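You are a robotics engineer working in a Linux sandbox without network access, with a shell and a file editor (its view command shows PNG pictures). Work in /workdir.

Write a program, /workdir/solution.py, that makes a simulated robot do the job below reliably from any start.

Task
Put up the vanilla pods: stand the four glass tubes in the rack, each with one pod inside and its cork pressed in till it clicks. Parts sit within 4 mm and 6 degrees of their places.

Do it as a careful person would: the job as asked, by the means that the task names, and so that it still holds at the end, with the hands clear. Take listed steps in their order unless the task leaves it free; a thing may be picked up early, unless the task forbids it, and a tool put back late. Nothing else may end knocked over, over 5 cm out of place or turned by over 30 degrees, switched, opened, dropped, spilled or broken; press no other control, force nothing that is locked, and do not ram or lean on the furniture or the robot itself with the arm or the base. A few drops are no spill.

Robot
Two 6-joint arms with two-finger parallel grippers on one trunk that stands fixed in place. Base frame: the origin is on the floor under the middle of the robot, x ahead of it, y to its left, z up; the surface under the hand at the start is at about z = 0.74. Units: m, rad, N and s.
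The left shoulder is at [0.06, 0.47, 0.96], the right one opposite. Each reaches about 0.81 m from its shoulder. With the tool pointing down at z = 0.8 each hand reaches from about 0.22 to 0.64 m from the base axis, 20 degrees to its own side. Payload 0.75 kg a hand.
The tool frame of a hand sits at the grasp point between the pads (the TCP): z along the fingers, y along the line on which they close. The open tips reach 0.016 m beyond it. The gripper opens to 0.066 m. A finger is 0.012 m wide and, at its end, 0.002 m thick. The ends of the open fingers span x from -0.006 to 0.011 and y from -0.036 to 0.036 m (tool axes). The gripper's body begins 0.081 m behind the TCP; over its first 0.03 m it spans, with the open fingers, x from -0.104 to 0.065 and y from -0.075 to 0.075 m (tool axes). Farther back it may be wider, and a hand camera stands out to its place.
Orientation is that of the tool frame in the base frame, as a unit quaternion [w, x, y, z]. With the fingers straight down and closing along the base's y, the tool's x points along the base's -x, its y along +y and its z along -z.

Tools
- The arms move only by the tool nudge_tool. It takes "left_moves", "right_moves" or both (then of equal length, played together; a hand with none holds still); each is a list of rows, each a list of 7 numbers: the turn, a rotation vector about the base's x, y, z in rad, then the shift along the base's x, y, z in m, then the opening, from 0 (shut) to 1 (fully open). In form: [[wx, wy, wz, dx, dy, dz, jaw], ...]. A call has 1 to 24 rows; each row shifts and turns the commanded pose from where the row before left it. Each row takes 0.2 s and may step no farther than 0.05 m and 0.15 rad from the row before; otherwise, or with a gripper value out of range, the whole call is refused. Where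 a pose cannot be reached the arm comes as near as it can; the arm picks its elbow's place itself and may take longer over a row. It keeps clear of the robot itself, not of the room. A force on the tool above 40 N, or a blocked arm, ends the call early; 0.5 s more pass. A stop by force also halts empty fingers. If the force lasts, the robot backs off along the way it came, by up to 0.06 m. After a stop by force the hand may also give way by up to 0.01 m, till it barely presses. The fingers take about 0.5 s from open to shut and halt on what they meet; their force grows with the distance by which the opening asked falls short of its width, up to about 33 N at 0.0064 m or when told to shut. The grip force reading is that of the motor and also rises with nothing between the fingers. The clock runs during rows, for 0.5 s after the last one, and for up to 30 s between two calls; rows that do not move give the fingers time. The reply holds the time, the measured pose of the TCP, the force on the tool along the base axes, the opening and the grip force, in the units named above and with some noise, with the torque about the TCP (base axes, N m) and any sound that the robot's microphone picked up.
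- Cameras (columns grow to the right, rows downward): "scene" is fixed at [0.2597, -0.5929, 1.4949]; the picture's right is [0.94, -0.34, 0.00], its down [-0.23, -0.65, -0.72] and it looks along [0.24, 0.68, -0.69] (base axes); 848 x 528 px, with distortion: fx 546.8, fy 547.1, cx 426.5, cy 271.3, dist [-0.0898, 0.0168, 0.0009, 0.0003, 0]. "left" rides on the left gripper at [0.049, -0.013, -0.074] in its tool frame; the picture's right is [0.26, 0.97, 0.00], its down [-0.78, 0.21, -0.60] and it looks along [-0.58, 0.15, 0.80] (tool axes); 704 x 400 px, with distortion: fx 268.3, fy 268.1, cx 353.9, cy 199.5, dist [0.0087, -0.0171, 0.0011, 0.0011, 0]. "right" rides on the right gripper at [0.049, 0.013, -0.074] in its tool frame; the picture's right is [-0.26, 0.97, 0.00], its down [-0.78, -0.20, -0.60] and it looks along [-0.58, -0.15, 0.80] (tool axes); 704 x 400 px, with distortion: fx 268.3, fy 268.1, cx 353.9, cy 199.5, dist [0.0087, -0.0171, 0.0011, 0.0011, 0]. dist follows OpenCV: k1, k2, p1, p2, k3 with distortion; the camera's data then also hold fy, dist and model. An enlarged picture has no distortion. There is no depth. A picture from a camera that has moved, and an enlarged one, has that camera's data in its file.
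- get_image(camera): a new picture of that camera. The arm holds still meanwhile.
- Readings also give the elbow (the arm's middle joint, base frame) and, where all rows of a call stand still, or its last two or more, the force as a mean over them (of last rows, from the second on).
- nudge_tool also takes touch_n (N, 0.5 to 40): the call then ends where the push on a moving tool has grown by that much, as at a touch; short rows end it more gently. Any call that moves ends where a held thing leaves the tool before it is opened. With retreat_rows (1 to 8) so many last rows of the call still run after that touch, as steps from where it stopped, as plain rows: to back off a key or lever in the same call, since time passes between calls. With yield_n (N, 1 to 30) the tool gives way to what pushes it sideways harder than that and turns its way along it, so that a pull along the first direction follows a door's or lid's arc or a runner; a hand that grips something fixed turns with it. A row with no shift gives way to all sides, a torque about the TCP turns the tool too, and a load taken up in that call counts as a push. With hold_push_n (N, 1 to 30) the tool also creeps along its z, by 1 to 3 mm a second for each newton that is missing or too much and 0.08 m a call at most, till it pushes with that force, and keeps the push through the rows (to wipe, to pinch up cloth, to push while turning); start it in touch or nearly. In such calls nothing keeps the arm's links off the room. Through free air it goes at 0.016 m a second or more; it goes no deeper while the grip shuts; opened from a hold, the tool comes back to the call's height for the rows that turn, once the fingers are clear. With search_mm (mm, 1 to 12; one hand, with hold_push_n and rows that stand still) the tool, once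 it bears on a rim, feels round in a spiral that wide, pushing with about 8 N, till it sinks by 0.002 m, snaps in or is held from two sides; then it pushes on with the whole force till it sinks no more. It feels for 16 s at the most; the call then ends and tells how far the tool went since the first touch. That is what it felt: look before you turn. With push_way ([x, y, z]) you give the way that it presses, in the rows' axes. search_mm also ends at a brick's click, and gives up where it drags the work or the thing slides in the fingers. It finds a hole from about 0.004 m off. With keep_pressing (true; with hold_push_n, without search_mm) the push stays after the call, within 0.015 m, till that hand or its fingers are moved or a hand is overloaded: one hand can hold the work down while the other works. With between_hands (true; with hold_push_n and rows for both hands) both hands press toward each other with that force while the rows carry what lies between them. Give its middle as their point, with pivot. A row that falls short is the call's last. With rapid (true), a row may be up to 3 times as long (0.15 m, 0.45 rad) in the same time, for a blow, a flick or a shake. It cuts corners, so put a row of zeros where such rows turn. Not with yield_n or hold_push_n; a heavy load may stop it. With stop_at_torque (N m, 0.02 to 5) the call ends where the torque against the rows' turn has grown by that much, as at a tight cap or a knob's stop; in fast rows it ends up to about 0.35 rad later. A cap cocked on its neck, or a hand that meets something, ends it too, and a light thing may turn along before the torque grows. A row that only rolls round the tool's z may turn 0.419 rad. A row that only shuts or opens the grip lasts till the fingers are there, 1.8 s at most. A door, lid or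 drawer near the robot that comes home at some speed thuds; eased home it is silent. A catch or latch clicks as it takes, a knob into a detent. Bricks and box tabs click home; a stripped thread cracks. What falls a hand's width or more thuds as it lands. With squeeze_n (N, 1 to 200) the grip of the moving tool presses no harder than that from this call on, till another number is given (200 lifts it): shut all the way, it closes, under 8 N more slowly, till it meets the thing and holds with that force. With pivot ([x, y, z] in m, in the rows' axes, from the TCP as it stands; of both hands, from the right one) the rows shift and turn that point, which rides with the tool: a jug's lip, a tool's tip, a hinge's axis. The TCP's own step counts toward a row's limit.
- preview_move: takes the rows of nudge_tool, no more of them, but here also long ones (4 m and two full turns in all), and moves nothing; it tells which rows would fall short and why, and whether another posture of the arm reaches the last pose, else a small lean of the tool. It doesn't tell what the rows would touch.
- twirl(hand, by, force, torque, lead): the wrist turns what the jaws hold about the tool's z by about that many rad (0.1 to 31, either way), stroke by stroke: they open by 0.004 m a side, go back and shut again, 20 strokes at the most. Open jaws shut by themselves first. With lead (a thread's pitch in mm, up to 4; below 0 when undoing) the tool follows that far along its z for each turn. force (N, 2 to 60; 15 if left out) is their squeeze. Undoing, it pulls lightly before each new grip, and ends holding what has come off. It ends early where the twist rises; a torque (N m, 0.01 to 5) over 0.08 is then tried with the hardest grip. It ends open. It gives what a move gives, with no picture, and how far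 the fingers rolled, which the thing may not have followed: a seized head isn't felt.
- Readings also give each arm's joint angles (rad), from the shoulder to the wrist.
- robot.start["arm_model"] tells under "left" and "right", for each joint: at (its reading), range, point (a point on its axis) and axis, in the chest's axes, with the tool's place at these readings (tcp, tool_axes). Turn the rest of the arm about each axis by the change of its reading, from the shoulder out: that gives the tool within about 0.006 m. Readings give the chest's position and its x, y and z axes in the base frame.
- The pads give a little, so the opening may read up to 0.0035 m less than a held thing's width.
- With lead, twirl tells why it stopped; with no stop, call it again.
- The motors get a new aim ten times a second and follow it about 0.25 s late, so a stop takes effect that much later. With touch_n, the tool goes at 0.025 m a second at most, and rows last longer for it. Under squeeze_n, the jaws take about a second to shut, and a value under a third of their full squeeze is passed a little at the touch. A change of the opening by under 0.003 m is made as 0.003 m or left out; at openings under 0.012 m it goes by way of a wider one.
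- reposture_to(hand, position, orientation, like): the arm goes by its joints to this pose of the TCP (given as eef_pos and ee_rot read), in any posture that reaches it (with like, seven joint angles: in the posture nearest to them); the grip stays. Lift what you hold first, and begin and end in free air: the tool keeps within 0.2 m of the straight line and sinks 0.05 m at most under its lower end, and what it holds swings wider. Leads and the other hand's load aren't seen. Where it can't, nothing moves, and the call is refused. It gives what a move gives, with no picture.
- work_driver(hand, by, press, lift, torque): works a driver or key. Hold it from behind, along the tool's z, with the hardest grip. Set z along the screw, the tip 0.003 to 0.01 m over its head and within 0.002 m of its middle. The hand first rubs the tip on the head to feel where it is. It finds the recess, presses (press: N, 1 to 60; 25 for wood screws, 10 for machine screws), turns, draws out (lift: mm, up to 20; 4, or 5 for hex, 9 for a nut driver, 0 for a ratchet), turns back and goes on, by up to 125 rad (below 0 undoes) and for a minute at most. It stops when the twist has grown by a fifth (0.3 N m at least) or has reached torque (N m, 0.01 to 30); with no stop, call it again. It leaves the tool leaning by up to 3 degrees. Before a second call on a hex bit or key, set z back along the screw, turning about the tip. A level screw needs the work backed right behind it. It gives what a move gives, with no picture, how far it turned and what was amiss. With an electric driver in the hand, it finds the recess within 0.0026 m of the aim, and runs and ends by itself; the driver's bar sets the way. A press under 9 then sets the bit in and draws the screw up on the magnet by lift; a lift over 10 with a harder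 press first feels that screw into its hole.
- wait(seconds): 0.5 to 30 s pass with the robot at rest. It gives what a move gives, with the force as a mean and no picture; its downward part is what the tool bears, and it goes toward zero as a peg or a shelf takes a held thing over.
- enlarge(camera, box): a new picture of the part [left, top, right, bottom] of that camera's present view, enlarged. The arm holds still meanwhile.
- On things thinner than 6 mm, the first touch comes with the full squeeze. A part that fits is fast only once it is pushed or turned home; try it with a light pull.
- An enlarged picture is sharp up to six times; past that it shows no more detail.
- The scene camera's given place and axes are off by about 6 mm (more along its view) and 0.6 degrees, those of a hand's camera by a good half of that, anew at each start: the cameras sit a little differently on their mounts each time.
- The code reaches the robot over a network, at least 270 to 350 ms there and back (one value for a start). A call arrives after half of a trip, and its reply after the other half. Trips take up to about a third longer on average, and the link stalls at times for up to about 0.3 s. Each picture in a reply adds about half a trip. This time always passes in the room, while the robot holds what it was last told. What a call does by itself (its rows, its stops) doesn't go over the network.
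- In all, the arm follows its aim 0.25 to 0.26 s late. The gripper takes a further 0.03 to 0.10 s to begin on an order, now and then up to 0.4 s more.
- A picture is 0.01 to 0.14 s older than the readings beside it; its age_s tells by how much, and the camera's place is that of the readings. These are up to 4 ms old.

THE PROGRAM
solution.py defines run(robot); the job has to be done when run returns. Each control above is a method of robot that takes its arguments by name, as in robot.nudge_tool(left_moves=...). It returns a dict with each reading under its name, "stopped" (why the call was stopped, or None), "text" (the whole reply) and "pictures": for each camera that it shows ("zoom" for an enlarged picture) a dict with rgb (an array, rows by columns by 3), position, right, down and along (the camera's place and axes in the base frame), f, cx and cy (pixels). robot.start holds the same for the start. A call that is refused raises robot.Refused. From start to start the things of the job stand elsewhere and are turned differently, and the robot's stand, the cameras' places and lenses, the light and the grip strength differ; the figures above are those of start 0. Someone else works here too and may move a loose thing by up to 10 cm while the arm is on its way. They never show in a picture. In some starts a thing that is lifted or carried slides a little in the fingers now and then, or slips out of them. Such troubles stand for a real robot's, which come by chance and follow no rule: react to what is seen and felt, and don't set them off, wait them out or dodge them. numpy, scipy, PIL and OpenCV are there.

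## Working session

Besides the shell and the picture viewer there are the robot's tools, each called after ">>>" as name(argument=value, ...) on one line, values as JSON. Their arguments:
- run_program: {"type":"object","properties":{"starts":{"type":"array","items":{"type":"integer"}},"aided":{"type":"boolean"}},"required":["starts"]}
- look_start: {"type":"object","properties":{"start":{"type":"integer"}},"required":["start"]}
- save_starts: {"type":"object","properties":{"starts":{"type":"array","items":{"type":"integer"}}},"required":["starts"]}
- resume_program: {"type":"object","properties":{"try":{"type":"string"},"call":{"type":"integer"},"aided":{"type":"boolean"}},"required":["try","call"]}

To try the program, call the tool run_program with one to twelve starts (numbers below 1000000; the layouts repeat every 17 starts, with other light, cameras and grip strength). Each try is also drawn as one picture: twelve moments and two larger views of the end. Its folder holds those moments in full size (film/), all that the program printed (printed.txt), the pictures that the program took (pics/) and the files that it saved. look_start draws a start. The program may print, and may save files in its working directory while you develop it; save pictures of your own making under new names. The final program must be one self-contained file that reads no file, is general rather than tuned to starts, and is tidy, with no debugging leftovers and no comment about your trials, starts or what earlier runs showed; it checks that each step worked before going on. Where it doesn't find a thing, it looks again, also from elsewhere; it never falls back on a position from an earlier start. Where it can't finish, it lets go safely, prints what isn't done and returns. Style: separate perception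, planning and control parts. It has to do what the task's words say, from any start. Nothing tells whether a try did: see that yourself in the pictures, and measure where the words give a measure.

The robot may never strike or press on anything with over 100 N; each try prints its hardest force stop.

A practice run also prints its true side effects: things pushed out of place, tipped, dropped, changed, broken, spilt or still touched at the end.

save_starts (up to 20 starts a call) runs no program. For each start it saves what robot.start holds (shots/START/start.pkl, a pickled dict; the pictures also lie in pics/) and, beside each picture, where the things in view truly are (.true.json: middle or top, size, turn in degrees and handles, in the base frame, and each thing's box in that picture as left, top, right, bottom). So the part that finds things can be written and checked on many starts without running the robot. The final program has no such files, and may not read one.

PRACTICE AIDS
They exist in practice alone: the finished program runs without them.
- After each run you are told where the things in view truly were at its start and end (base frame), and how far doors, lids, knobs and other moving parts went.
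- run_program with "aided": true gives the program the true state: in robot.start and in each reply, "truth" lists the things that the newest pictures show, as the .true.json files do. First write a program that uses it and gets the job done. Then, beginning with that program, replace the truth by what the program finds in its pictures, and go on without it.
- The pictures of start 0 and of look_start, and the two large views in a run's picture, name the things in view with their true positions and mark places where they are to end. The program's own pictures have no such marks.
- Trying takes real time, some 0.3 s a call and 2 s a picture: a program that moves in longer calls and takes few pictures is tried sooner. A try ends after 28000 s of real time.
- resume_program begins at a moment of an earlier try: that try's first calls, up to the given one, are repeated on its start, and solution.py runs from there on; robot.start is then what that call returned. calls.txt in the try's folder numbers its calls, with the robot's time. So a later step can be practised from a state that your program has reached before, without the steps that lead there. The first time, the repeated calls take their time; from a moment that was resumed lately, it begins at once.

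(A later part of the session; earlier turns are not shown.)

View /workdir/tmp/m0.png

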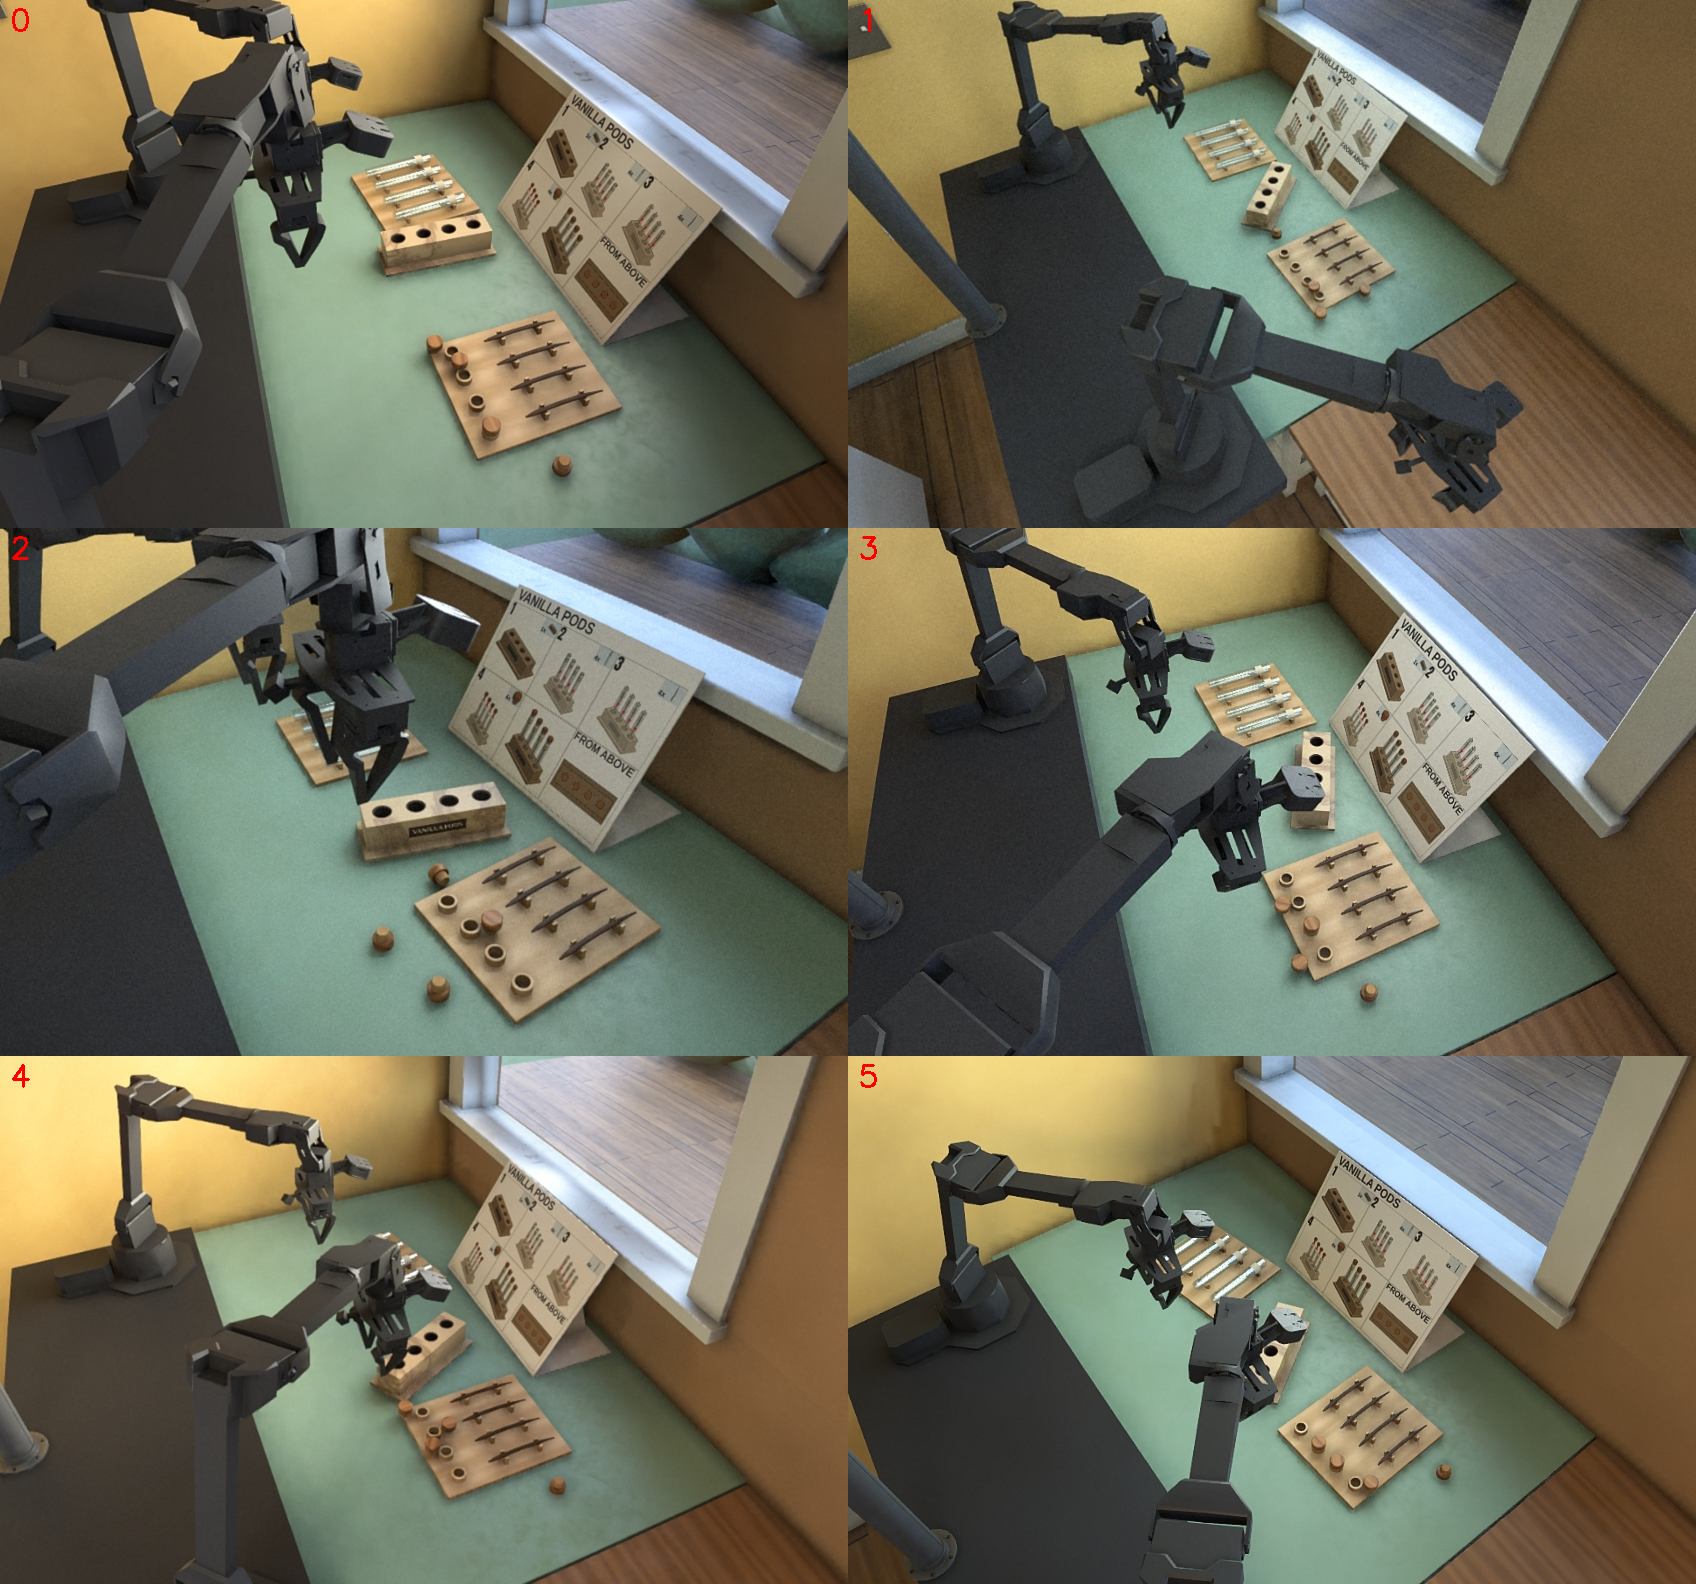

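View /workdir/tmp/m1.png

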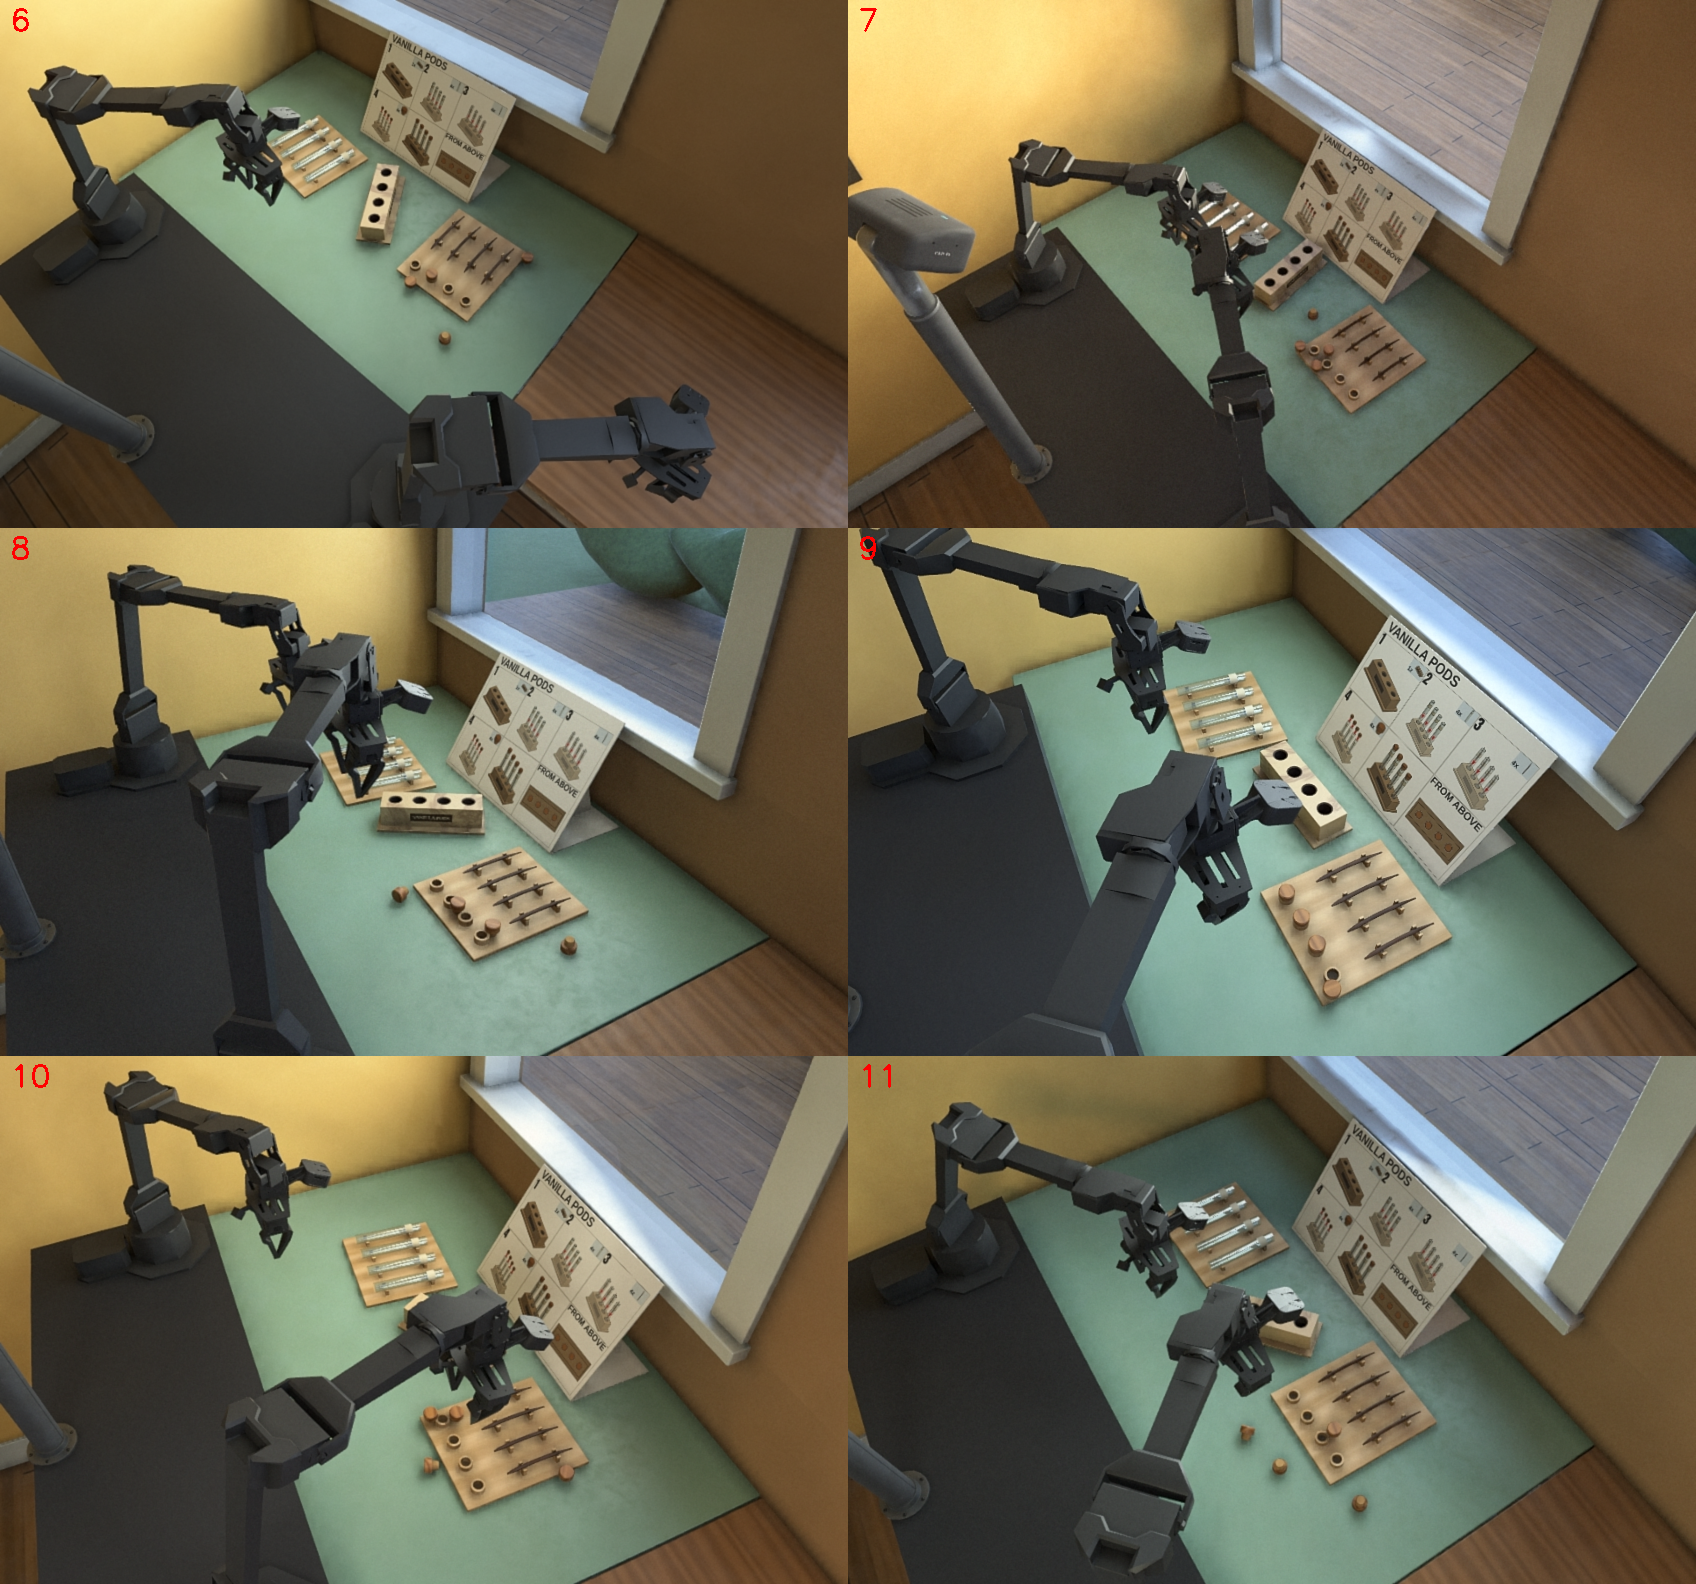

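View /workdir/tmp/m2.png

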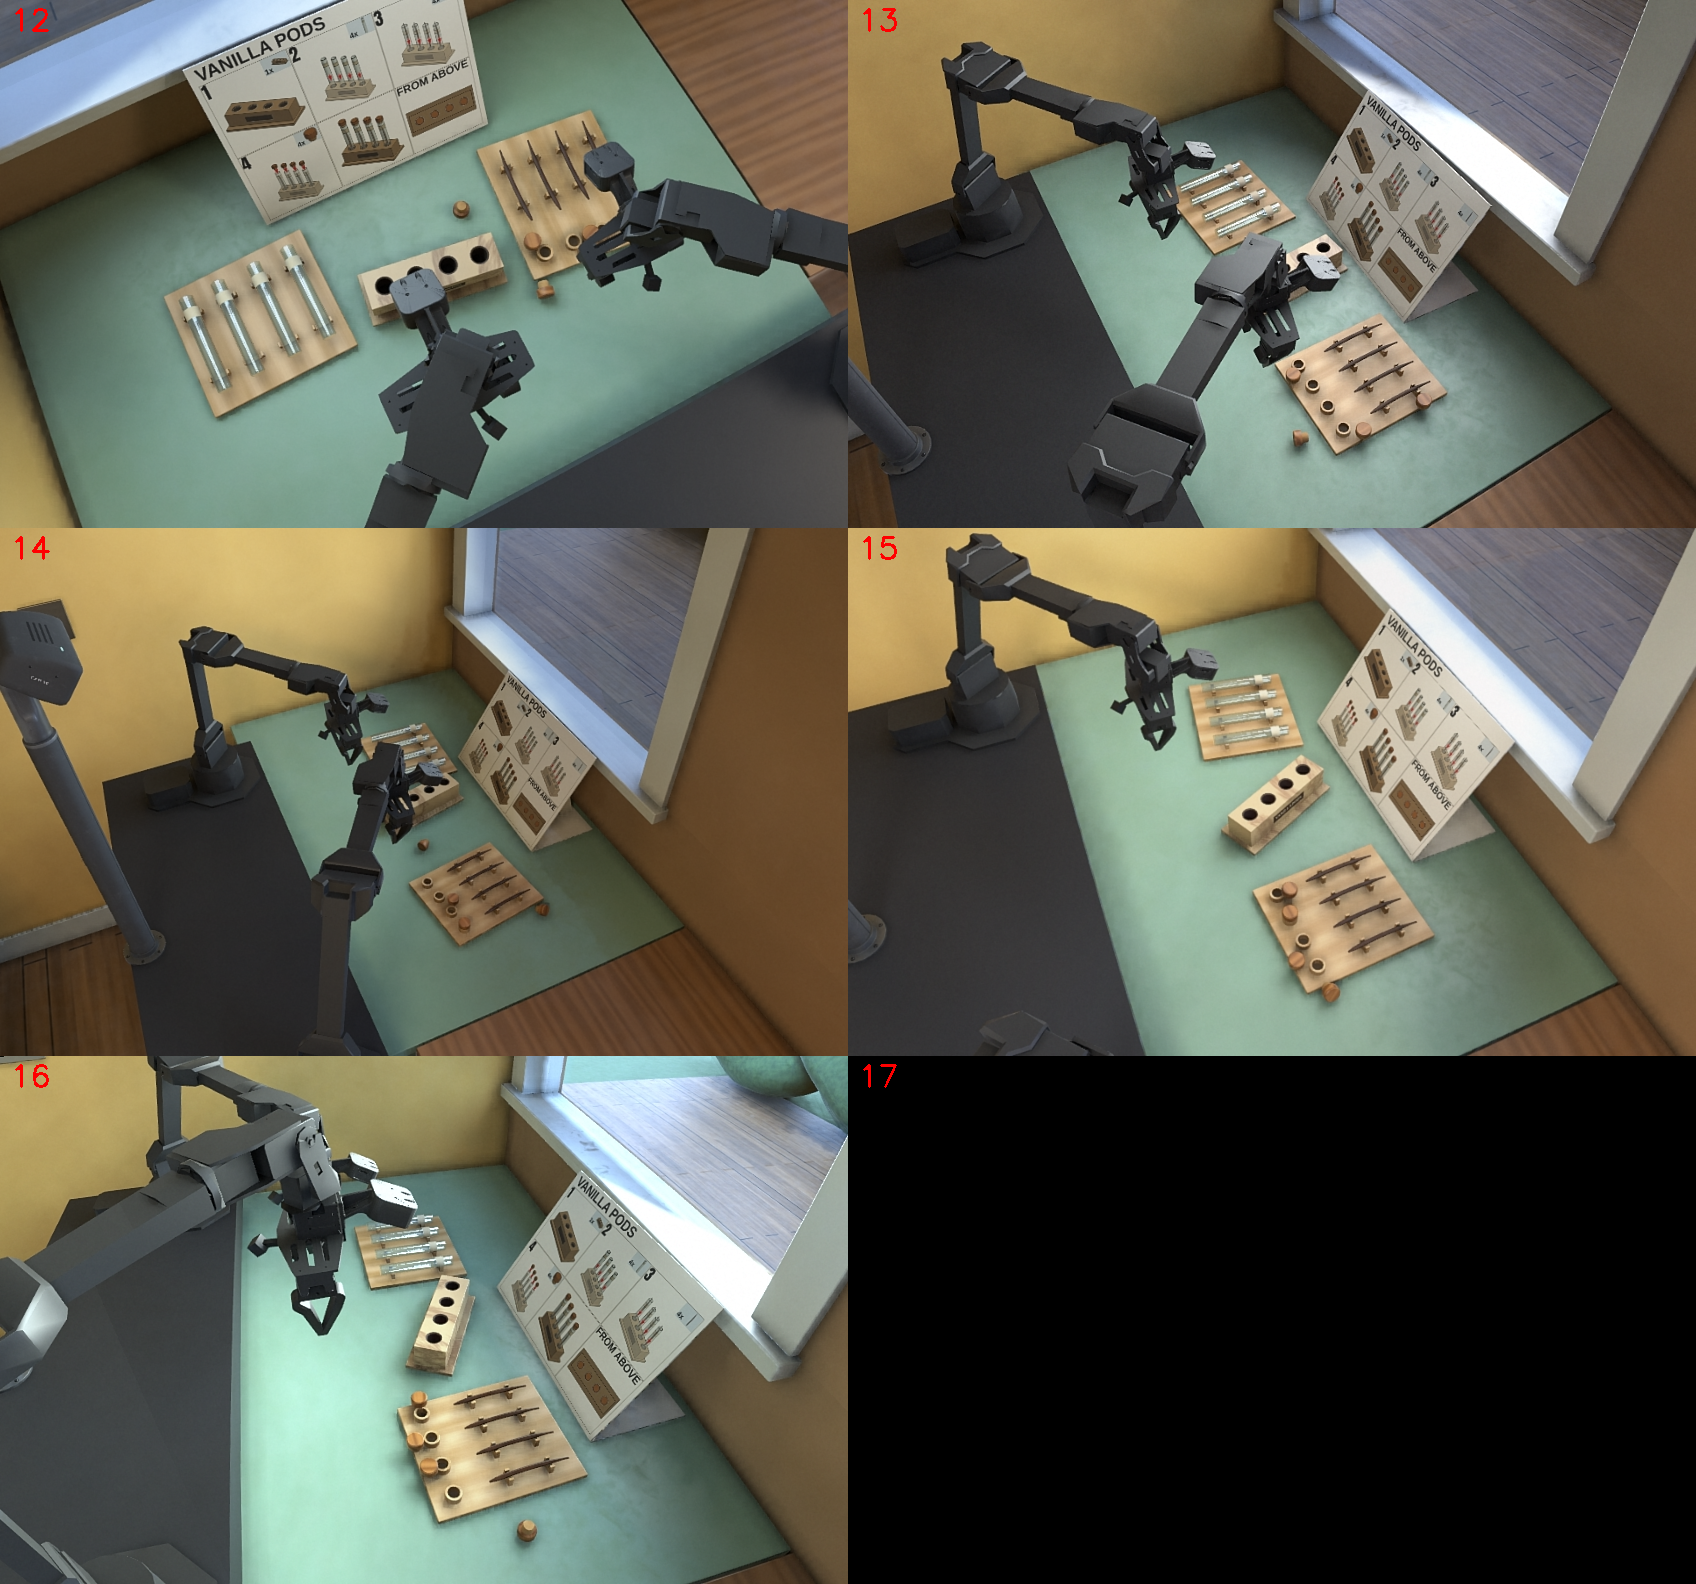

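```bash
cd /workdir; python3 -c "
import json,pickle
for i in range(17):
    T={}
    for c in ('scene','left','right'):
        for t in json.load(open(f'shots/{i}/pics/000_{c}.true.json'))['things']:
            T[(t['name'],tuple(t['centre']))]=t
    s=pickle.load(open(f'shots/{i}/start.pkl','rb'))
    p=s['pictures']['scene']
    print('==',i,'L',s['left_eef_pos'],'R',s['right_eef_pos'],'cam',p['position'],p['f'],'sh',s['arm_model']['left']['point'][1],s['chest position'])
    for n in ('tube rack','glass tube','whole vanilla pod','cork'):
        print('  ',n[-5:],' | '.join('%.3f %.3f %.3f y%d t%d'%(*t['centre'],t['yaw'],t['tilt']) for k,t in T.items() if k[0]==n))
    o=[t for k,t in T.items() if k[0] not in ('tube rack','glass tube','whole vanilla pod','cork')]
    if o: print(o)
"
```

```text
== 0 L [0.3107, 0.1691, 1.0448] R [0.2748, -0.0879, 1.0901] cam [ 0.2597 -0.5929  1.4949] 546.8 sh [0.06, 0.47, 0.0] [0.0, -0.0001, 0.9599]
    rack 0.553 0.194 0.769 y176 t0
    tube 0.566 0.492 0.767 y95 t90 | 0.571 0.436 0.767 y95 t90 | 0.577 0.373 0.767 y95 t90 | 0.582 0.313 0.767 y95 t90
   a pod 0.610 -0.067 0.764 y90 t90 | 0.610 -0.119 0.764 y90 t90 | 0.611 -0.171 0.764 y90 t90 | 0.611 -0.223 0.764 y90 t90
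   cork 0.461 -0.048 0.762 y89 t0 | 0.562 -0.309 0.753 y109 t180 | 0.486 -0.097 0.762 y75 t3 | 0.486 -0.225 0.763 y-90 t0
== 1 L [0.3229, 0.1445, 1.0649] R [0.3169, -0.7242, 0.9993] cam [ 0.0563 -0.7762  1.6663] 465.8 sh [0.06, 0.47, 0.0] [-0.0, 0.0, 0.9601]
    rack 0.557 0.077 0.769 y-141 t0
    tube 0.578 0.442 0.767 y86 t90 | 0.574 0.386 0.767 y86 t90 | 0.569 0.323 0.767 y86 t90 | 0.564 0.263 0.767 y86 t90
   a pod 0.603 -0.121 0.764 y90 t90 | 0.603 -0.173 0.764 y90 t90 | 0.603 -0.225 0.764 y90 t90 | 0.603 -0.277 0.764 y90 t90
   cork 0.501 -0.047 0.753 y-90 t180 | 0.477 -0.254 0.762 y-15 t3 | 0.581 -0.321 0.753 y97 t0 | 0.452 -0.320 0.753 y-175 t0
== 2 L [0.3462, 0.0638, 1.0194] R [0.3445, -0.2362, 1.0688] cam [ 0.1738 -0.6672  1.3875] 617.3 sh [0.06, 0.47, 0.0] [-0.0, 0.0001, 0.96]
    rack 0.554 -0.020 0.769 y-16 t0
    tube 0.560 0.391 0.767 y87 t90 | 0.557 0.335 0.767 y87 t90 | 0.554 0.271 0.767 y87 t90 | 0.551 0.211 0.767 y87 t90
   a pod 0.612 -0.165 0.764 y93 t90 | 0.615 -0.217 0.764 y93 t90 | 0.618 -0.269 0.764 y93 t90 | 0.620 -0.321 0.764 y93 t90
   cork 0.507 -0.121 0.754 y-1 t90 | 0.386 -0.178 0.753 y-72 t180 | 0.515 -0.236 0.762 y-71 t0 | 0.409 -0.279 0.753 y-12 t180
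[{'name': 'pod board', 'centre': [0.581, -0.246, 0.753], 'size': [0.22, 0.25, 0.027], 'yaw': -87.0, 'tilt': 0, 'foot_top_z': [0.74, 0.767], 'box': [298, 119, 453, 264]}, {'name': 'tube board', 'centre': [0.555, 0.303, 0.751], 'size': [0.25, 0.22, 0.023], 'yaw': -93.0, 'tilt': 0, 'foot_top_z': [0.74, 0.763], 'box': [629, 2, 764, 165]}]
== 3 L [0.3289, 0.129, 0.9954] R [0.3528, -0.2235, 1.0339] cam [ 0.2825 -0.5621  1.5937] 520.2 sh [0.06, 0.47, 0.0] [-0.0, -0.0001, 0.9598]
    rack 0.617 0.069 0.769 y65 t0
    tube 0.574 0.447 0.767 y94 t90 | 0.578 0.391 0.767 y94 t90 | 0.583 0.328 0.767 y94 t90 | 0.588 0.268 0.767 y94 t90
   a pod 0.600 -0.121 0.764 y93 t90 | 0.603 -0.173 0.764 y93 t90 | 0.605 -0.225 0.764 y93 t90 | 0.608 -0.277 0.764 y93 t90
   cork 0.437 -0.285 0.753 y-165 t0 | 0.447 -0.180 0.762 y147 t0 | 0.481 -0.232 0.763 y-87 t0 | 0.526 -0.368 0.753 y173 t180
[{'name': 'pod board', 'centre': [0.569, -0.202, 0.753], 'size': [0.22, 0.25, 0.027], 'yaw': -87.0, 'tilt': 0, 'foot_top_z': [0.74, 0.767], 'box': [297, 112, 463, 273]}, {'name': 'tube board', 'centre': [0.581, 0.359, 0.751], 'size': [0.25, 0.22, 0.023], 'yaw': -86.0, 'tilt': 0, 'foot_top_z': [0.74, 0.763], 'box': [656, 22, 763, 158]}]
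== 4 L [0.3946, 0.1999, 1.0056] R [0.3864, -0.1563, 0.9723] cam [ 0.1308 -0.9095  1.7087] 671.8 sh [0.06, 0.47, 0.0] [-0.0, 0.0001, 0.9599]
    rack 0.541 0.018 0.769 y-153 t0
    tube 0.561 0.449 0.767 y102 t90 | 0.573 0.394 0.767 y102 t90 | 0.586 0.331 0.767 y102 t90 | 0.599 0.273 0.767 y102 t90
   a pod 0.603 -0.121 0.764 y90 t90 | 0.603 -0.173 0.764 y90 t90 | 0.603 -0.225 0.764 y90 t90 | 0.603 -0.277 0.764 y90 t90
   cork 0.508 -0.175 0.762 y0 t0 | 0.627 -0.365 0.753 y-139 t180 | 0.460 -0.208 0.762 y-124 t3 | 0.450 -0.105 0.762 y-178 t0
[{'name': 'pod board', 'centre': [0.568, -0.2, 0.753], 'size': [0.22, 0.25, 0.027], 'yaw': -90.0, 'tilt': 0, 'foot_top_z': [0.74, 0.767], 'box': [241, 109, 437, 285]}, {'name': 'tube board', 'centre': [0.58, 0.363, 0.751], 'size': [0.25, 0.22, 0.023], 'yaw': -78.0, 'tilt': 0, 'foot_top_z': [0.74, 0.763], 'box': [664, 8, 762, 154]}]
== 5 L [0.3329, 0.1167, 1.0329] R [0.3097, -0.1705, 1.058] cam [ 0.0264 -0.6704  1.9101] 671.8 sh [0.06, 0.47, 0.0] [-0.0, 0.0, 0.96]
    rack 0.540 0.049 0.769 y-145 t0
    tube 0.561 0.443 0.767 y100 t90 | 0.571 0.388 0.767 y100 t90 | 0.583 0.325 0.767 y100 t90 | 0.594 0.266 0.767 y100 t90
   a pod 0.597 -0.123 0.764 y93 t90 | 0.600 -0.175 0.764 y93 t90 | 0.603 -0.227 0.764 y93 t90 | 0.606 -0.279 0.764 y93 t90
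   cork 0.478 -0.236 0.763 y60 t0 | 0.475 -0.183 0.763 y-87 t0 | 0.636 -0.368 0.753 y-53 t180 | 0.500 -0.307 0.762 y99 t0
[{'name': 'pod board', 'centre': [0.566, -0.204, 0.753], 'size': [0.22, 0.25, 0.027], 'yaw': -87.0, 'tilt': 0, 'foot_top_z': [0.74, 0.767], 'box': [281, 145, 437, 284]}, {'name': 'tube board', 'centre': [0.577, 0.357, 0.751], 'size': [0.25, 0.22, 0.023], 'yaw': -80.0, 'tilt': 0, 'foot_top_z': [0.74, 0.763], 'box': [615, 40, 762, 138]}]
== 6 L [0.2746, 0.0899, 1.0596] R [0.3134, -0.7271, 0.9623] cam [-0.0096 -0.5656  1.7877] 498.7 sh [0.06, 0.47, 0.0] [-0.0, 0.0, 0.96]
    rack 0.563 0.070 0.769 y32 t0
    tube 0.591 0.448 0.767 y82 t90 | 0.583 0.392 0.767 y82 t90 | 0.573 0.329 0.767 y82 t90 | 0.565 0.270 0.767 y82 t90
   a pod 0.603 -0.121 0.764 y90 t90 | 0.603 -0.173 0.764 y90 t90 | 0.603 -0.225 0.764 y90 t90 | 0.603 -0.277 0.764 y90 t90
   cork 0.433 -0.145 0.753 y-5 t0 | 0.478 -0.174 0.763 y-90 t0 | 0.674 -0.320 0.753 y-54 t0 | 0.377 -0.297 0.753 y62 t180
== 7 L [0.3272, 0.132, 1.0442] R [0.2742, -0.0885, 1.0844] cam [-0.1674 -0.7962  2.1975] 671.8 sh [0.06, 0.47, 0.0] [0.0001, -0.0001, 0.9599]
    rack 0.603 0.092 0.769 y8 t0
    tube 0.571 0.446 0.767 y95 t90 | 0.576 0.390 0.767 y95 t90 | 0.582 0.326 0.767 y95 t90 | 0.588 0.267 0.767 y95 t90
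   a pod 0.617 -0.143 0.764 y86 t90 | 0.613 -0.195 0.764 y86 t90 | 0.610 -0.247 0.764 y86 t90 | 0.606 -0.299 0.764 y86 t90
   cork 0.461 -0.178 0.762 y-131 t0 | 0.569 -0.046 0.753 y-50 t180 | 0.469 -0.109 0.762 y-29 t0 | 0.516 -0.164 0.762 y76 t0
== 8 L [0.3212, 0.1475, 1.0306] R [0.3149, -0.1602, 1.0719] cam [ 0.0071 -0.9445  1.588 ] 671.8 sh [0.06, 0.47, 0.0] [0.0001, 0.0, 0.9601]
    rack 0.579 0.098 0.769 y-31 t0
    tube 0.570 0.440 0.767 y84 t90 | 0.564 0.384 0.767 y84 t90 | 0.557 0.320 0.767 y84 t90 | 0.550 0.261 0.767 y84 t90
   a pod 0.604 -0.102 0.764 y91 t90 | 0.605 -0.154 0.764 y91 t90 | 0.606 -0.206 0.764 y91 t90 | 0.607 -0.258 0.764 y91 t90
   cork 0.411 -0.092 0.754 y110 t90 | 0.607 -0.345 0.753 y-132 t180 | 0.481 -0.180 0.762 y114 t4 | 0.506 -0.258 0.762 y135 t3
[{'name': 'pod board', 'centre': [0.571, -0.182, 0.753], 'size': [0.22, 0.25, 0.027], 'yaw': -89.0, 'tilt': 0, 'foot_top_z': [0.74, 0.767], 'box': [294, 133, 445, 270]}, {'name': 'tube board', 'centre': [0.56, 0.352, 0.751], 'size': [0.25, 0.22, 0.023], 'yaw': -96.0, 'tilt': 0, 'foot_top_z': [0.74, 0.763], 'box': [601, 9, 764, 154]}]
== 9 L [0.363, 0.2066, 0.995] R [0.3243, -0.1377, 1.0088] cam [ 0.2528 -0.4507  1.5758] 538.6 sh [0.06, 0.47, 0.0] [-0.0, -0.0002, 0.9601]
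    rack 0.606 0.114 0.769 y94 t0
    tube 0.573 0.492 0.767 y84 t90 | 0.567 0.436 0.767 y84 t90 | 0.560 0.372 0.767 y84 t90 | 0.553 0.313 0.767 y84 t90
   a pod 0.603 -0.071 0.764 y90 t90 | 0.603 -0.123 0.764 y90 t90 | 0.603 -0.175 0.764 y90 t90 | 0.603 -0.227 0.764 y90 t90
   cork 0.478 -0.072 0.763 y-90 t0 | 0.478 -0.124 0.763 y-90 t0 | 0.478 -0.176 0.763 y-90 t0 | 0.463 -0.249 0.762 y-4 t3
[{'name': 'pod board', 'centre': [0.568, -0.15, 0.753], 'size': [0.22, 0.25, 0.027], 'yaw': -90.0, 'tilt': 0, 'foot_top_z': [0.74, 0.767], 'box': [304, 140, 463, 278]}, {'name': 'tube board', 'centre': [0.563, 0.404, 0.751], 'size': [0.25, 0.22, 0.023], 'yaw': -96.0, 'tilt': 0, 'foot_top_z': [0.74, 0.763], 'box': [729, 79, 755, 123]}]
== 10 L [0.2698, 0.1046, 1.0625] R [0.4529, -0.3099, 1.0094] cam [ 0.1656 -0.8471  1.8163] 671.8 sh [0.06, 0.47, 0.0] [0.0001, 0.0, 0.96]
    rack 0.585 0.022 0.769 y-62 t0
    tube 0.579 0.389 0.767 y85 t90 | 0.574 0.333 0.767 y85 t90 | 0.568 0.270 0.767 y85 t90 | 0.562 0.210 0.767 y85 t90
   a pod 0.603 -0.171 0.764 y90 t90 | 0.603 -0.223 0.764 y90 t90 | 0.603 -0.275 0.764 y90 t90 | 0.603 -0.327 0.764 y90 t90
   cork 0.460 -0.157 0.762 y77 t3 | 0.420 -0.253 0.754 y-114 t90 | 0.506 -0.175 0.762 y82 t0 | 0.636 -0.369 0.753 y51 t0
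[{'name': 'pod board', 'centre': [0.568, -0.25, 0.753], 'size': [0.22, 0.25, 0.027], 'yaw': -90.0, 'tilt': 0, 'foot_top_z': [0.74, 0.767], 'box': [313, 24, 511, 242]}]
== 11 L [0.3416, 0.0836, 0.9717] R [0.3679, -0.1965, 1.0259] cam [ 0.1509 -0.6655  1.9505] 671.8 sh [0.06, 0.47, 0.0] [0.0001, 0.0001, 0.9599]
    rack 0.540 0.024 0.769 y130 t0
    tube 0.589 0.394 0.767 y91 t90 | 0.590 0.337 0.767 y91 t90 | 0.590 0.274 0.767 y91 t90 | 0.591 0.214 0.767 y91 t90
   a pod 0.623 -0.155 0.764 y89 t90 | 0.622 -0.207 0.764 y89 t90 | 0.621 -0.259 0.764 y89 t90 | 0.620 -0.311 0.764 y89 t90
   cork 0.381 -0.172 0.752 y-25 t64 | 0.522 -0.260 0.762 y77 t3 | 0.486 -0.399 0.753 y-73 t180 | 0.400 -0.262 0.753 y176 t180
[{'name': 'pod board', 'centre': [0.587, -0.234, 0.753], 'size': [0.22, 0.25, 0.027], 'yaw': -91.0, 'tilt': 0, 'foot_top_z': [0.74, 0.767], 'box': [261, 118, 422, 259]}, {'name': 'tube board', 'centre': [0.59, 0.306, 0.751], 'size': [0.25, 0.22, 0.023], 'yaw': -89.0, 'tilt': 0, 'foot_top_z': [0.74, 0.763], 'box': [610, 33, 765, 181]}]
== 12 L [0.3237, 0.1408, 1.0513] R [0.3939, -0.1346, 0.9712] cam [0.2876 0.2002 1.7894] 662.1 sh [0.06, 0.47, 0.0] [-0.0001, 0.0001, 0.9599]
    rack 0.529 0.074 0.769 y-98 t0
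    tube 0.590 0.443 0.767 y91 t90 | 0.591 0.387 0.767 y91 t90 | 0.593 0.323 0.767 y91 t90 | 0.594 0.263 0.767 y91 t90
   a pod 0.608 -0.120 0.764 y85 t90 | 0.603 -0.172 0.764 y85 t90 | 0.599 -0.224 0.764 y85 t90 | 0.594 -0.275 0.764 y85 t90
   cork 0.507 -0.097 0.762 y-11 t3 | 0.476 -0.190 0.762 y112 t3 | 0.614 -0.024 0.753 y78 t180 | 0.431 -0.080 0.754 y77 t90
[{'name': 'pod board', 'centre': [0.566, -0.195, 0.753], 'size': [0.22, 0.25, 0.027], 'yaw': -95.0, 'tilt': 0, 'foot_top_z': [0.74, 0.767], 'box': [236, 97, 426, 263]}]
== 13 L [0.3296, 0.1265, 0.9996] R [0.3543, -0.2215, 1.0266] cam [ 0.087  -0.7368  1.8344] 671.8 sh [0.06, 0.47, 0.0] [-0.0002, -0.0002, 0.9598]
    rack 0.584 0.072 0.769 y5 t0
    tube 0.564 0.442 0.767 y94 t90 | 0.568 0.386 0.767 y94 t90 | 0.572 0.322 0.767 y94 t90 | 0.575 0.262 0.767 y94 t90
   a pod 0.602 -0.127 0.764 y90 t90 | 0.602 -0.179 0.764 y90 t90 | 0.602 -0.231 0.764 y90 t90 | 0.603 -0.283 0.764 y90 t90
   cork 0.404 -0.261 0.754 y67 t90 | 0.453 -0.149 0.762 y-169 t0 | 0.632 -0.315 0.762 y91 t0 | 0.503 -0.310 0.762 y-176 t0
[{'name': 'pod board', 'centre': [0.567, -0.207, 0.753], 'size': [0.22, 0.25, 0.027], 'yaw': -90.0, 'tilt': 0, 'foot_top_z': [0.74, 0.767], 'box': [298, 103, 467, 267]}, {'name': 'tube board', 'centre': [0.57, 0.354, 0.751], 'size': [0.25, 0.22, 0.023], 'yaw': -86.0, 'tilt': 0, 'foot_top_z': [0.74, 0.763], 'box': [656, -17, 764, 165]}]
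== 14 L [0.348, 0.2311, 1.0113] R [0.3481, -0.056, 1.0172] cam [ 0.0084 -0.9896  2.0396] 671.8 sh [0.06, 0.47, 0.0] [0.0001, 0.0, 0.96]
    rack 0.547 0.226 0.769 y-167 t0
    tube 0.605 0.539 0.767 y88 t90 | 0.603 0.483 0.767 y88 t90 | 0.600 0.420 0.767 y88 t90 | 0.598 0.360 0.767 y88 t90
   a pod 0.569 -0.011 0.764 y98 t90 | 0.576 -0.063 0.764 y98 t90 | 0.584 -0.114 0.764 y98 t90 | 0.591 -0.166 0.764 y98 t90
   cork 0.493 0.092 0.754 y-59 t90 | 0.658 -0.216 0.752 y-129 t64 | 0.476 -0.110 0.762 y-157 t0 | 0.468 -0.185 0.763 y-82 t0
[{'name': 'pod board', 'centre': [0.546, -0.095, 0.753], 'size': [0.22, 0.25, 0.027], 'yaw': -82.0, 'tilt': 0, 'foot_top_z': [0.74, 0.767], 'box': [258, 99, 444, 267]}, {'name': 'tube board', 'centre': [0.601, 0.451, 0.751], 'size': [0.25, 0.22, 0.023], 'yaw': -92.0, 'tilt': 0, 'foot_top_z': [0.74, 0.763], 'box': [617, 61, 766, 229]}]
== 15 L [0.3369, 0.1045, 1.0032] R [0.315, -0.7287, 1.0602] cam [ 0.2082 -0.7269  1.7847] 671.8 sh [0.06, 0.47, 0.0] [0.0, 0.0, 0.9599]
    rack 0.553 0.071 0.769 y26 t0
    tube 0.604 0.445 0.767 y80 t90 | 0.594 0.389 0.767 y80 t90 | 0.583 0.326 0.767 y80 t90 | 0.573 0.267 0.767 y80 t90
   a pod 0.597 -0.115 0.764 y93 t90 | 0.600 -0.167 0.764 y93 t90 | 0.603 -0.219 0.764 y93 t90 | 0.606 -0.271 0.764 y93 t90
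   cork 0.494 -0.129 0.762 y104 t3 | 0.475 -0.175 0.763 y-87 t0 | 0.450 -0.261 0.762 y21 t0 | 0.482 -0.323 0.752 y-154 t65
[{'name': 'tube board', 'centre': [0.589, 0.358, 0.751], 'size': [0.25, 0.22, 0.023], 'yaw': -100.0, 'tilt': 0, 'foot_top_z': [0.74, 0.763]}]
== 16 L [0.3438, 0.0741, 0.9712] R [0.3388, -0.2448, 1.0825] cam [ 0.3398 -0.7257  1.4855] 532.4 sh [0.06, 0.47, 0.0] [0.0, 0.0001, 0.9598]
    rack 0.567 0.020 0.769 y-119 t0
    tube 0.558 0.393 0.767 y90 t90 | 0.558 0.337 0.767 y90 t90 | 0.558 0.273 0.767 y90 t90 | 0.558 0.213 0.767 y90 t90
   a pod 0.599 -0.172 0.764 y94 t90 | 0.603 -0.224 0.764 y94 t90 | 0.607 -0.276 0.764 y94 t90 | 0.611 -0.328 0.764 y94 t90
   cork 0.476 -0.160 0.762 y80 t4 | 0.450 -0.241 0.762 y-88 t0 | 0.460 -0.292 0.762 y-12 t3 | 0.575 -0.417 0.753 y-7 t180
[{'name': 'tube board', 'centre': [0.558, 0.305, 0.751], 'size': [0.25, 0.22, 0.023], 'yaw': -90.0, 'tilt': 0, 'foot_top_z': [0.74, 0.763], 'box': [633, 5, 764, 163]}, {'name': 'pod board', 'centre': [0.57, -0.254, 0.753], 'size': [0.22, 0.25, 0.027], 'yaw': -86.0, 'tilt': 0, 'foot_top_z': [0.74, 0.767], 'box': [302, 97, 451, 240]}]
```

```bash
cd /workdir; cat > solution.py <<'E'
import numpy as np
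def run(robot):
    for b in ([180,0,490,220],[200,40,340,130],[230,110,420,210],[380,60,490,150],[160,220,360,420],[170,240,310,330],[200,310,340,400],[350,220,520,330],[470,110,610,230],[490,210,610,310],[430,180,500,230]):
        r=robot.enlarge(camera='scene',box=b)
        p=r['pictures']['zoom']; print({k:(v if k!='rgb' else v.shape) for k,v in p.items()})
    print(r['text'])
    print(r.keys())
    print(r.get('truth'))
    print([m for m in dir(robot) if not m.startswith('_')])
E
```

```text
(no output)
```

>>> run_program(starts=[12], aided=true)

```text
start 12: the program ran to its end; ended at 6 s after 11 calls; force stops 0; side effects: none; picture: runs/003_start12/film.png
truly, at the start (base frame, m): tube rack middle [0.529, 0.074, 0.769], turned -98.0 degrees; glass tube middle [0.59, 0.443, 0.767], turned 91.0 degrees; glass tube middle [0.591, 0.387, 0.767], turned 91.0 degrees; glass tube middle [0.593, 0.323, 0.767], turned 91.0 degrees; glass tube middle [0.594, 0.263, 0.767], turned 91.0 degrees; whole vanilla pod middle [0.608, -0.12, 0.764], turned 85.0 degrees; whole vanilla pod middle [0.603, -0.172, 0.764], turned 85.0 degrees; whole vanilla pod middle [0.599, -0.224, 0.764], turned 85.0 degrees; whole vanilla pod middle [0.594, -0.275, 0.764], turned 85.0 degrees; cork middle [0.507, -0.097, 0.762], turned -11.0 degrees; cork middle [0.476, -0.19, 0.762], turned 112.0 degrees; cork middle [0.614, -0.024, 0.753], turned 78.0 degrees; cork middle [0.431, -0.08, 0.754], turned 77.0 degrees; pod board middle [0.566, -0.195, 0.753], turned -95.0 degrees
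truly, at the end (base frame, m): tube rack middle [0.529, 0.074, 0.769], turned -98.0 degrees; glass tube middle [0.59, 0.443, 0.767], turned 91.0 degrees; glass tube middle [0.591, 0.387, 0.767], turned 91.0 degrees; glass tube middle [0.593, 0.323, 0.767], turned 91.0 degrees; glass tube middle [0.594, 0.263, 0.767], turned 91.0 degrees; whole vanilla pod middle [0.608, -0.12, 0.764], turned 85.0 degrees; whole vanilla pod middle [0.603, -0.172, 0.764], turned 85.0 degrees; whole vanilla pod middle [0.599, -0.224, 0.764], turned 85.0 degrees; whole vanilla pod middle [0.594, -0.275, 0.764], turned 85.0 degrees; cork middle [0.507, -0.097, 0.762], turned -11.0 degrees; cork middle [0.476, -0.19, 0.762], turned 112.0 degrees; cork middle [0.614, -0.024, 0.753], turned 78.0 degrees; cork middle [0.431, -0.08, 0.754], turned 77.0 degrees; pod board middle [0.566, -0.195, 0.753], turned -95.0 degrees
66.0, 'cx': -226.3, 'cy': 323.1, 'age_s': 0.064, 'rgb': (527, 848, 3)}
{'position': array([0.2876, 0.2002, 1.7894]), 'right': array([-0.4579, -0.889 ,  0.    ]), 'down': array([-0.8553,  0.4405, -0.2726]), 'along': array([ 0.2424, -0.1248, -0.9621]), 'f': 6931.8, 'cx': 19.6, 'cy': 958.6, 'age_s': 0.04, 'rgb': (527, 848, 3)}
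10.47 times; it has an f, cx and cy of its own
dict_keys(['stopped', 'text', '10.47 times; it has an f, cx and cy of its own', 'truth', 'pictures'])
[{'name': 'tube rack', 'centre': [0.529, 0.074, 0.769], 'size': [0.23, 0.09, 0.058], 'yaw': -98.0, 'tilt': 0, 'foot_top_z': [0.74, 0.798]}, {'name': 'glass tube', 'centre': [0.59, 0.443, 0.767], 'size': [0.024, 0.024, 0.165], 'yaw': 91.0, 'tilt': 90, 'foot_top_z': [0.753, 0.781]}, {'name': 'glass tube', 'centre': [0.591, 0.387, 0.767], 'size': [0.024, 0.024, 0.165], 'yaw': 91.0, 'tilt': 90, 'foot_top_z': [0.753, 0.781]}, {'name': 'glass tube', 'centre': [0.593, 0.323, 0.767], 'size': [0.024, 0.024, 0.165], 'yaw': 91.0, 'tilt': 90, 'foot_top_z': [0.753, 0.781]}, {'name': 'glass tube', 'centre': [0.594, 0.263, 0.767], 'size': [0.024, 0.024, 0.165], 'yaw': 91.0, 'tilt': 90, 'foot_top_z': [0.753, 0.781]}, {'name': 'whole vanilla pod', 'centre': [0.608, -0.12, 0.764], 'size': [0.009, 0.005, 0.136], 'yaw': 85.0, 'tilt': 90, 'foot_top_z': [0.761, 0.767]}, {'name': 'whole vanilla pod', 'centre': [0.603, -0.172, 0.764], 'size': [0.009, 0.005, 0.136], 'yaw': 85.0, 'tilt': 90, 'foot_top_z': [0.761, 0.767]}, {'name': 'whole vanilla pod', 'centre': [0.599, -0.224, 0.764], 'size': [0.009, 0.005, 0.136], 'yaw': 85.0, 'tilt': 90, 'foot_top_z': [0.761, 0.767]}, {'name': 'whole vanilla pod', 'centre': [0.594, -0.275, 0.764], 'size': [0.009, 0.005, 0.136], 'yaw': 85.0, 'tilt': 90, 'foot_top_z': [0.761, 0.767]}, {'name': 'cork', 'centre': [0.507, -0.097, 0.762], 'size': [0.028, 0.028, 0.026], 'yaw': -11.0, 'tilt': 3, 'foot_top_z': [0.748, 0.776]}, {'name': 'cork', 'centre': [0.476, -0.19, 0.762], 'size': [0.028, 0.028, 0.026], 'yaw': 112.0, 'tilt': 3, 'foot_top_z': [0.748, 0.777]}, {'name': 'cork', 'centre': [0.614, -0.024, 0.753], 'size': [0.028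, 0.028, 0.026], 'yaw': 78.0, 'tilt': 180, 'foot_top_z': [0.74, 0.766]}, {'name': 'cork', 'centre': [0.431, -0.08, 0.754], 'size': [0.028, 0.028, 0.026], 'yaw': 77.0, 'tilt': 90, 'foot_top_z': [0.736, 0.771]}, {'name': 'pod board', 'centre': [0.566, -0.195, 0.753], 'size': [0.22, 0.25, 0.027], 'yaw': -95.0, 'tilt': 0, 'foot_top_z': [0.74, 0.767]}]
['Refused', 'start']
```

```bash
cd /workdir; ls runs/003_start12 runs/003_start12/*/; cat runs/003_start12/calls.txt; python3 -c "
import cv2,numpy as np,glob
f=sorted(glob.glob('runs/003_start12/pics/*zoom*.png'))
ims=[cv2.resize(cv2.imread(x),(848,528)) for x in f]
cv2.imwrite('tmp/a.png',np.vstack([np.hstack(ims[0:2]),np.hstack(ims[2:4])]))
cv2.imwrite('tmp/b.png',np.vstack([np.hstack(ims[5:7]),np.hstack(ims[7:9]),np.hstack(ims[9:11])]))
"
```

```text
runs/003_start12:
calls.txt
film
film.png
pics
printed.txt
solution.py

runs/003_start12/film/:
00_0s.png
01_0s.png
02_0s.png
03_5s.png
04_5s.png
05_5s.png
06_5s.png
07_5s.png
08_5s.png
09_6s.png
10_6s.png
11_6s.png

runs/003_start12/pics/:
000_left.json
000_left.png
000_right.json
000_right.png
000_scene.json
000_scene.png
001_zoom.json
001_zoom.png
002_zoom.json
002_zoom.png
003_zoom.json
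003_zoom.png
004_zoom.json
004_zoom.png
005_zoom.json
005_zoom.png
006_zoom.json
006_zoom.png
007_zoom.json
007_zoom.png
008_zoom.json
008_zoom.png
009_zoom.json
009_zoom.png
010_zoom.json
010_zoom.png
012_zoom.json
012_zoom.png
1 0.2 s enlarge
2 0.8 s enlarge
3 1.3 s enlarge
4 1.8 s enlarge
5 2.3 s enlarge
6 2.9 s enlarge
7 3.5 s enlarge
8 4.1 s enlarge
9 4.7 s enlarge
10 5.2 s enlarge
11 5.7 s enlarge
```

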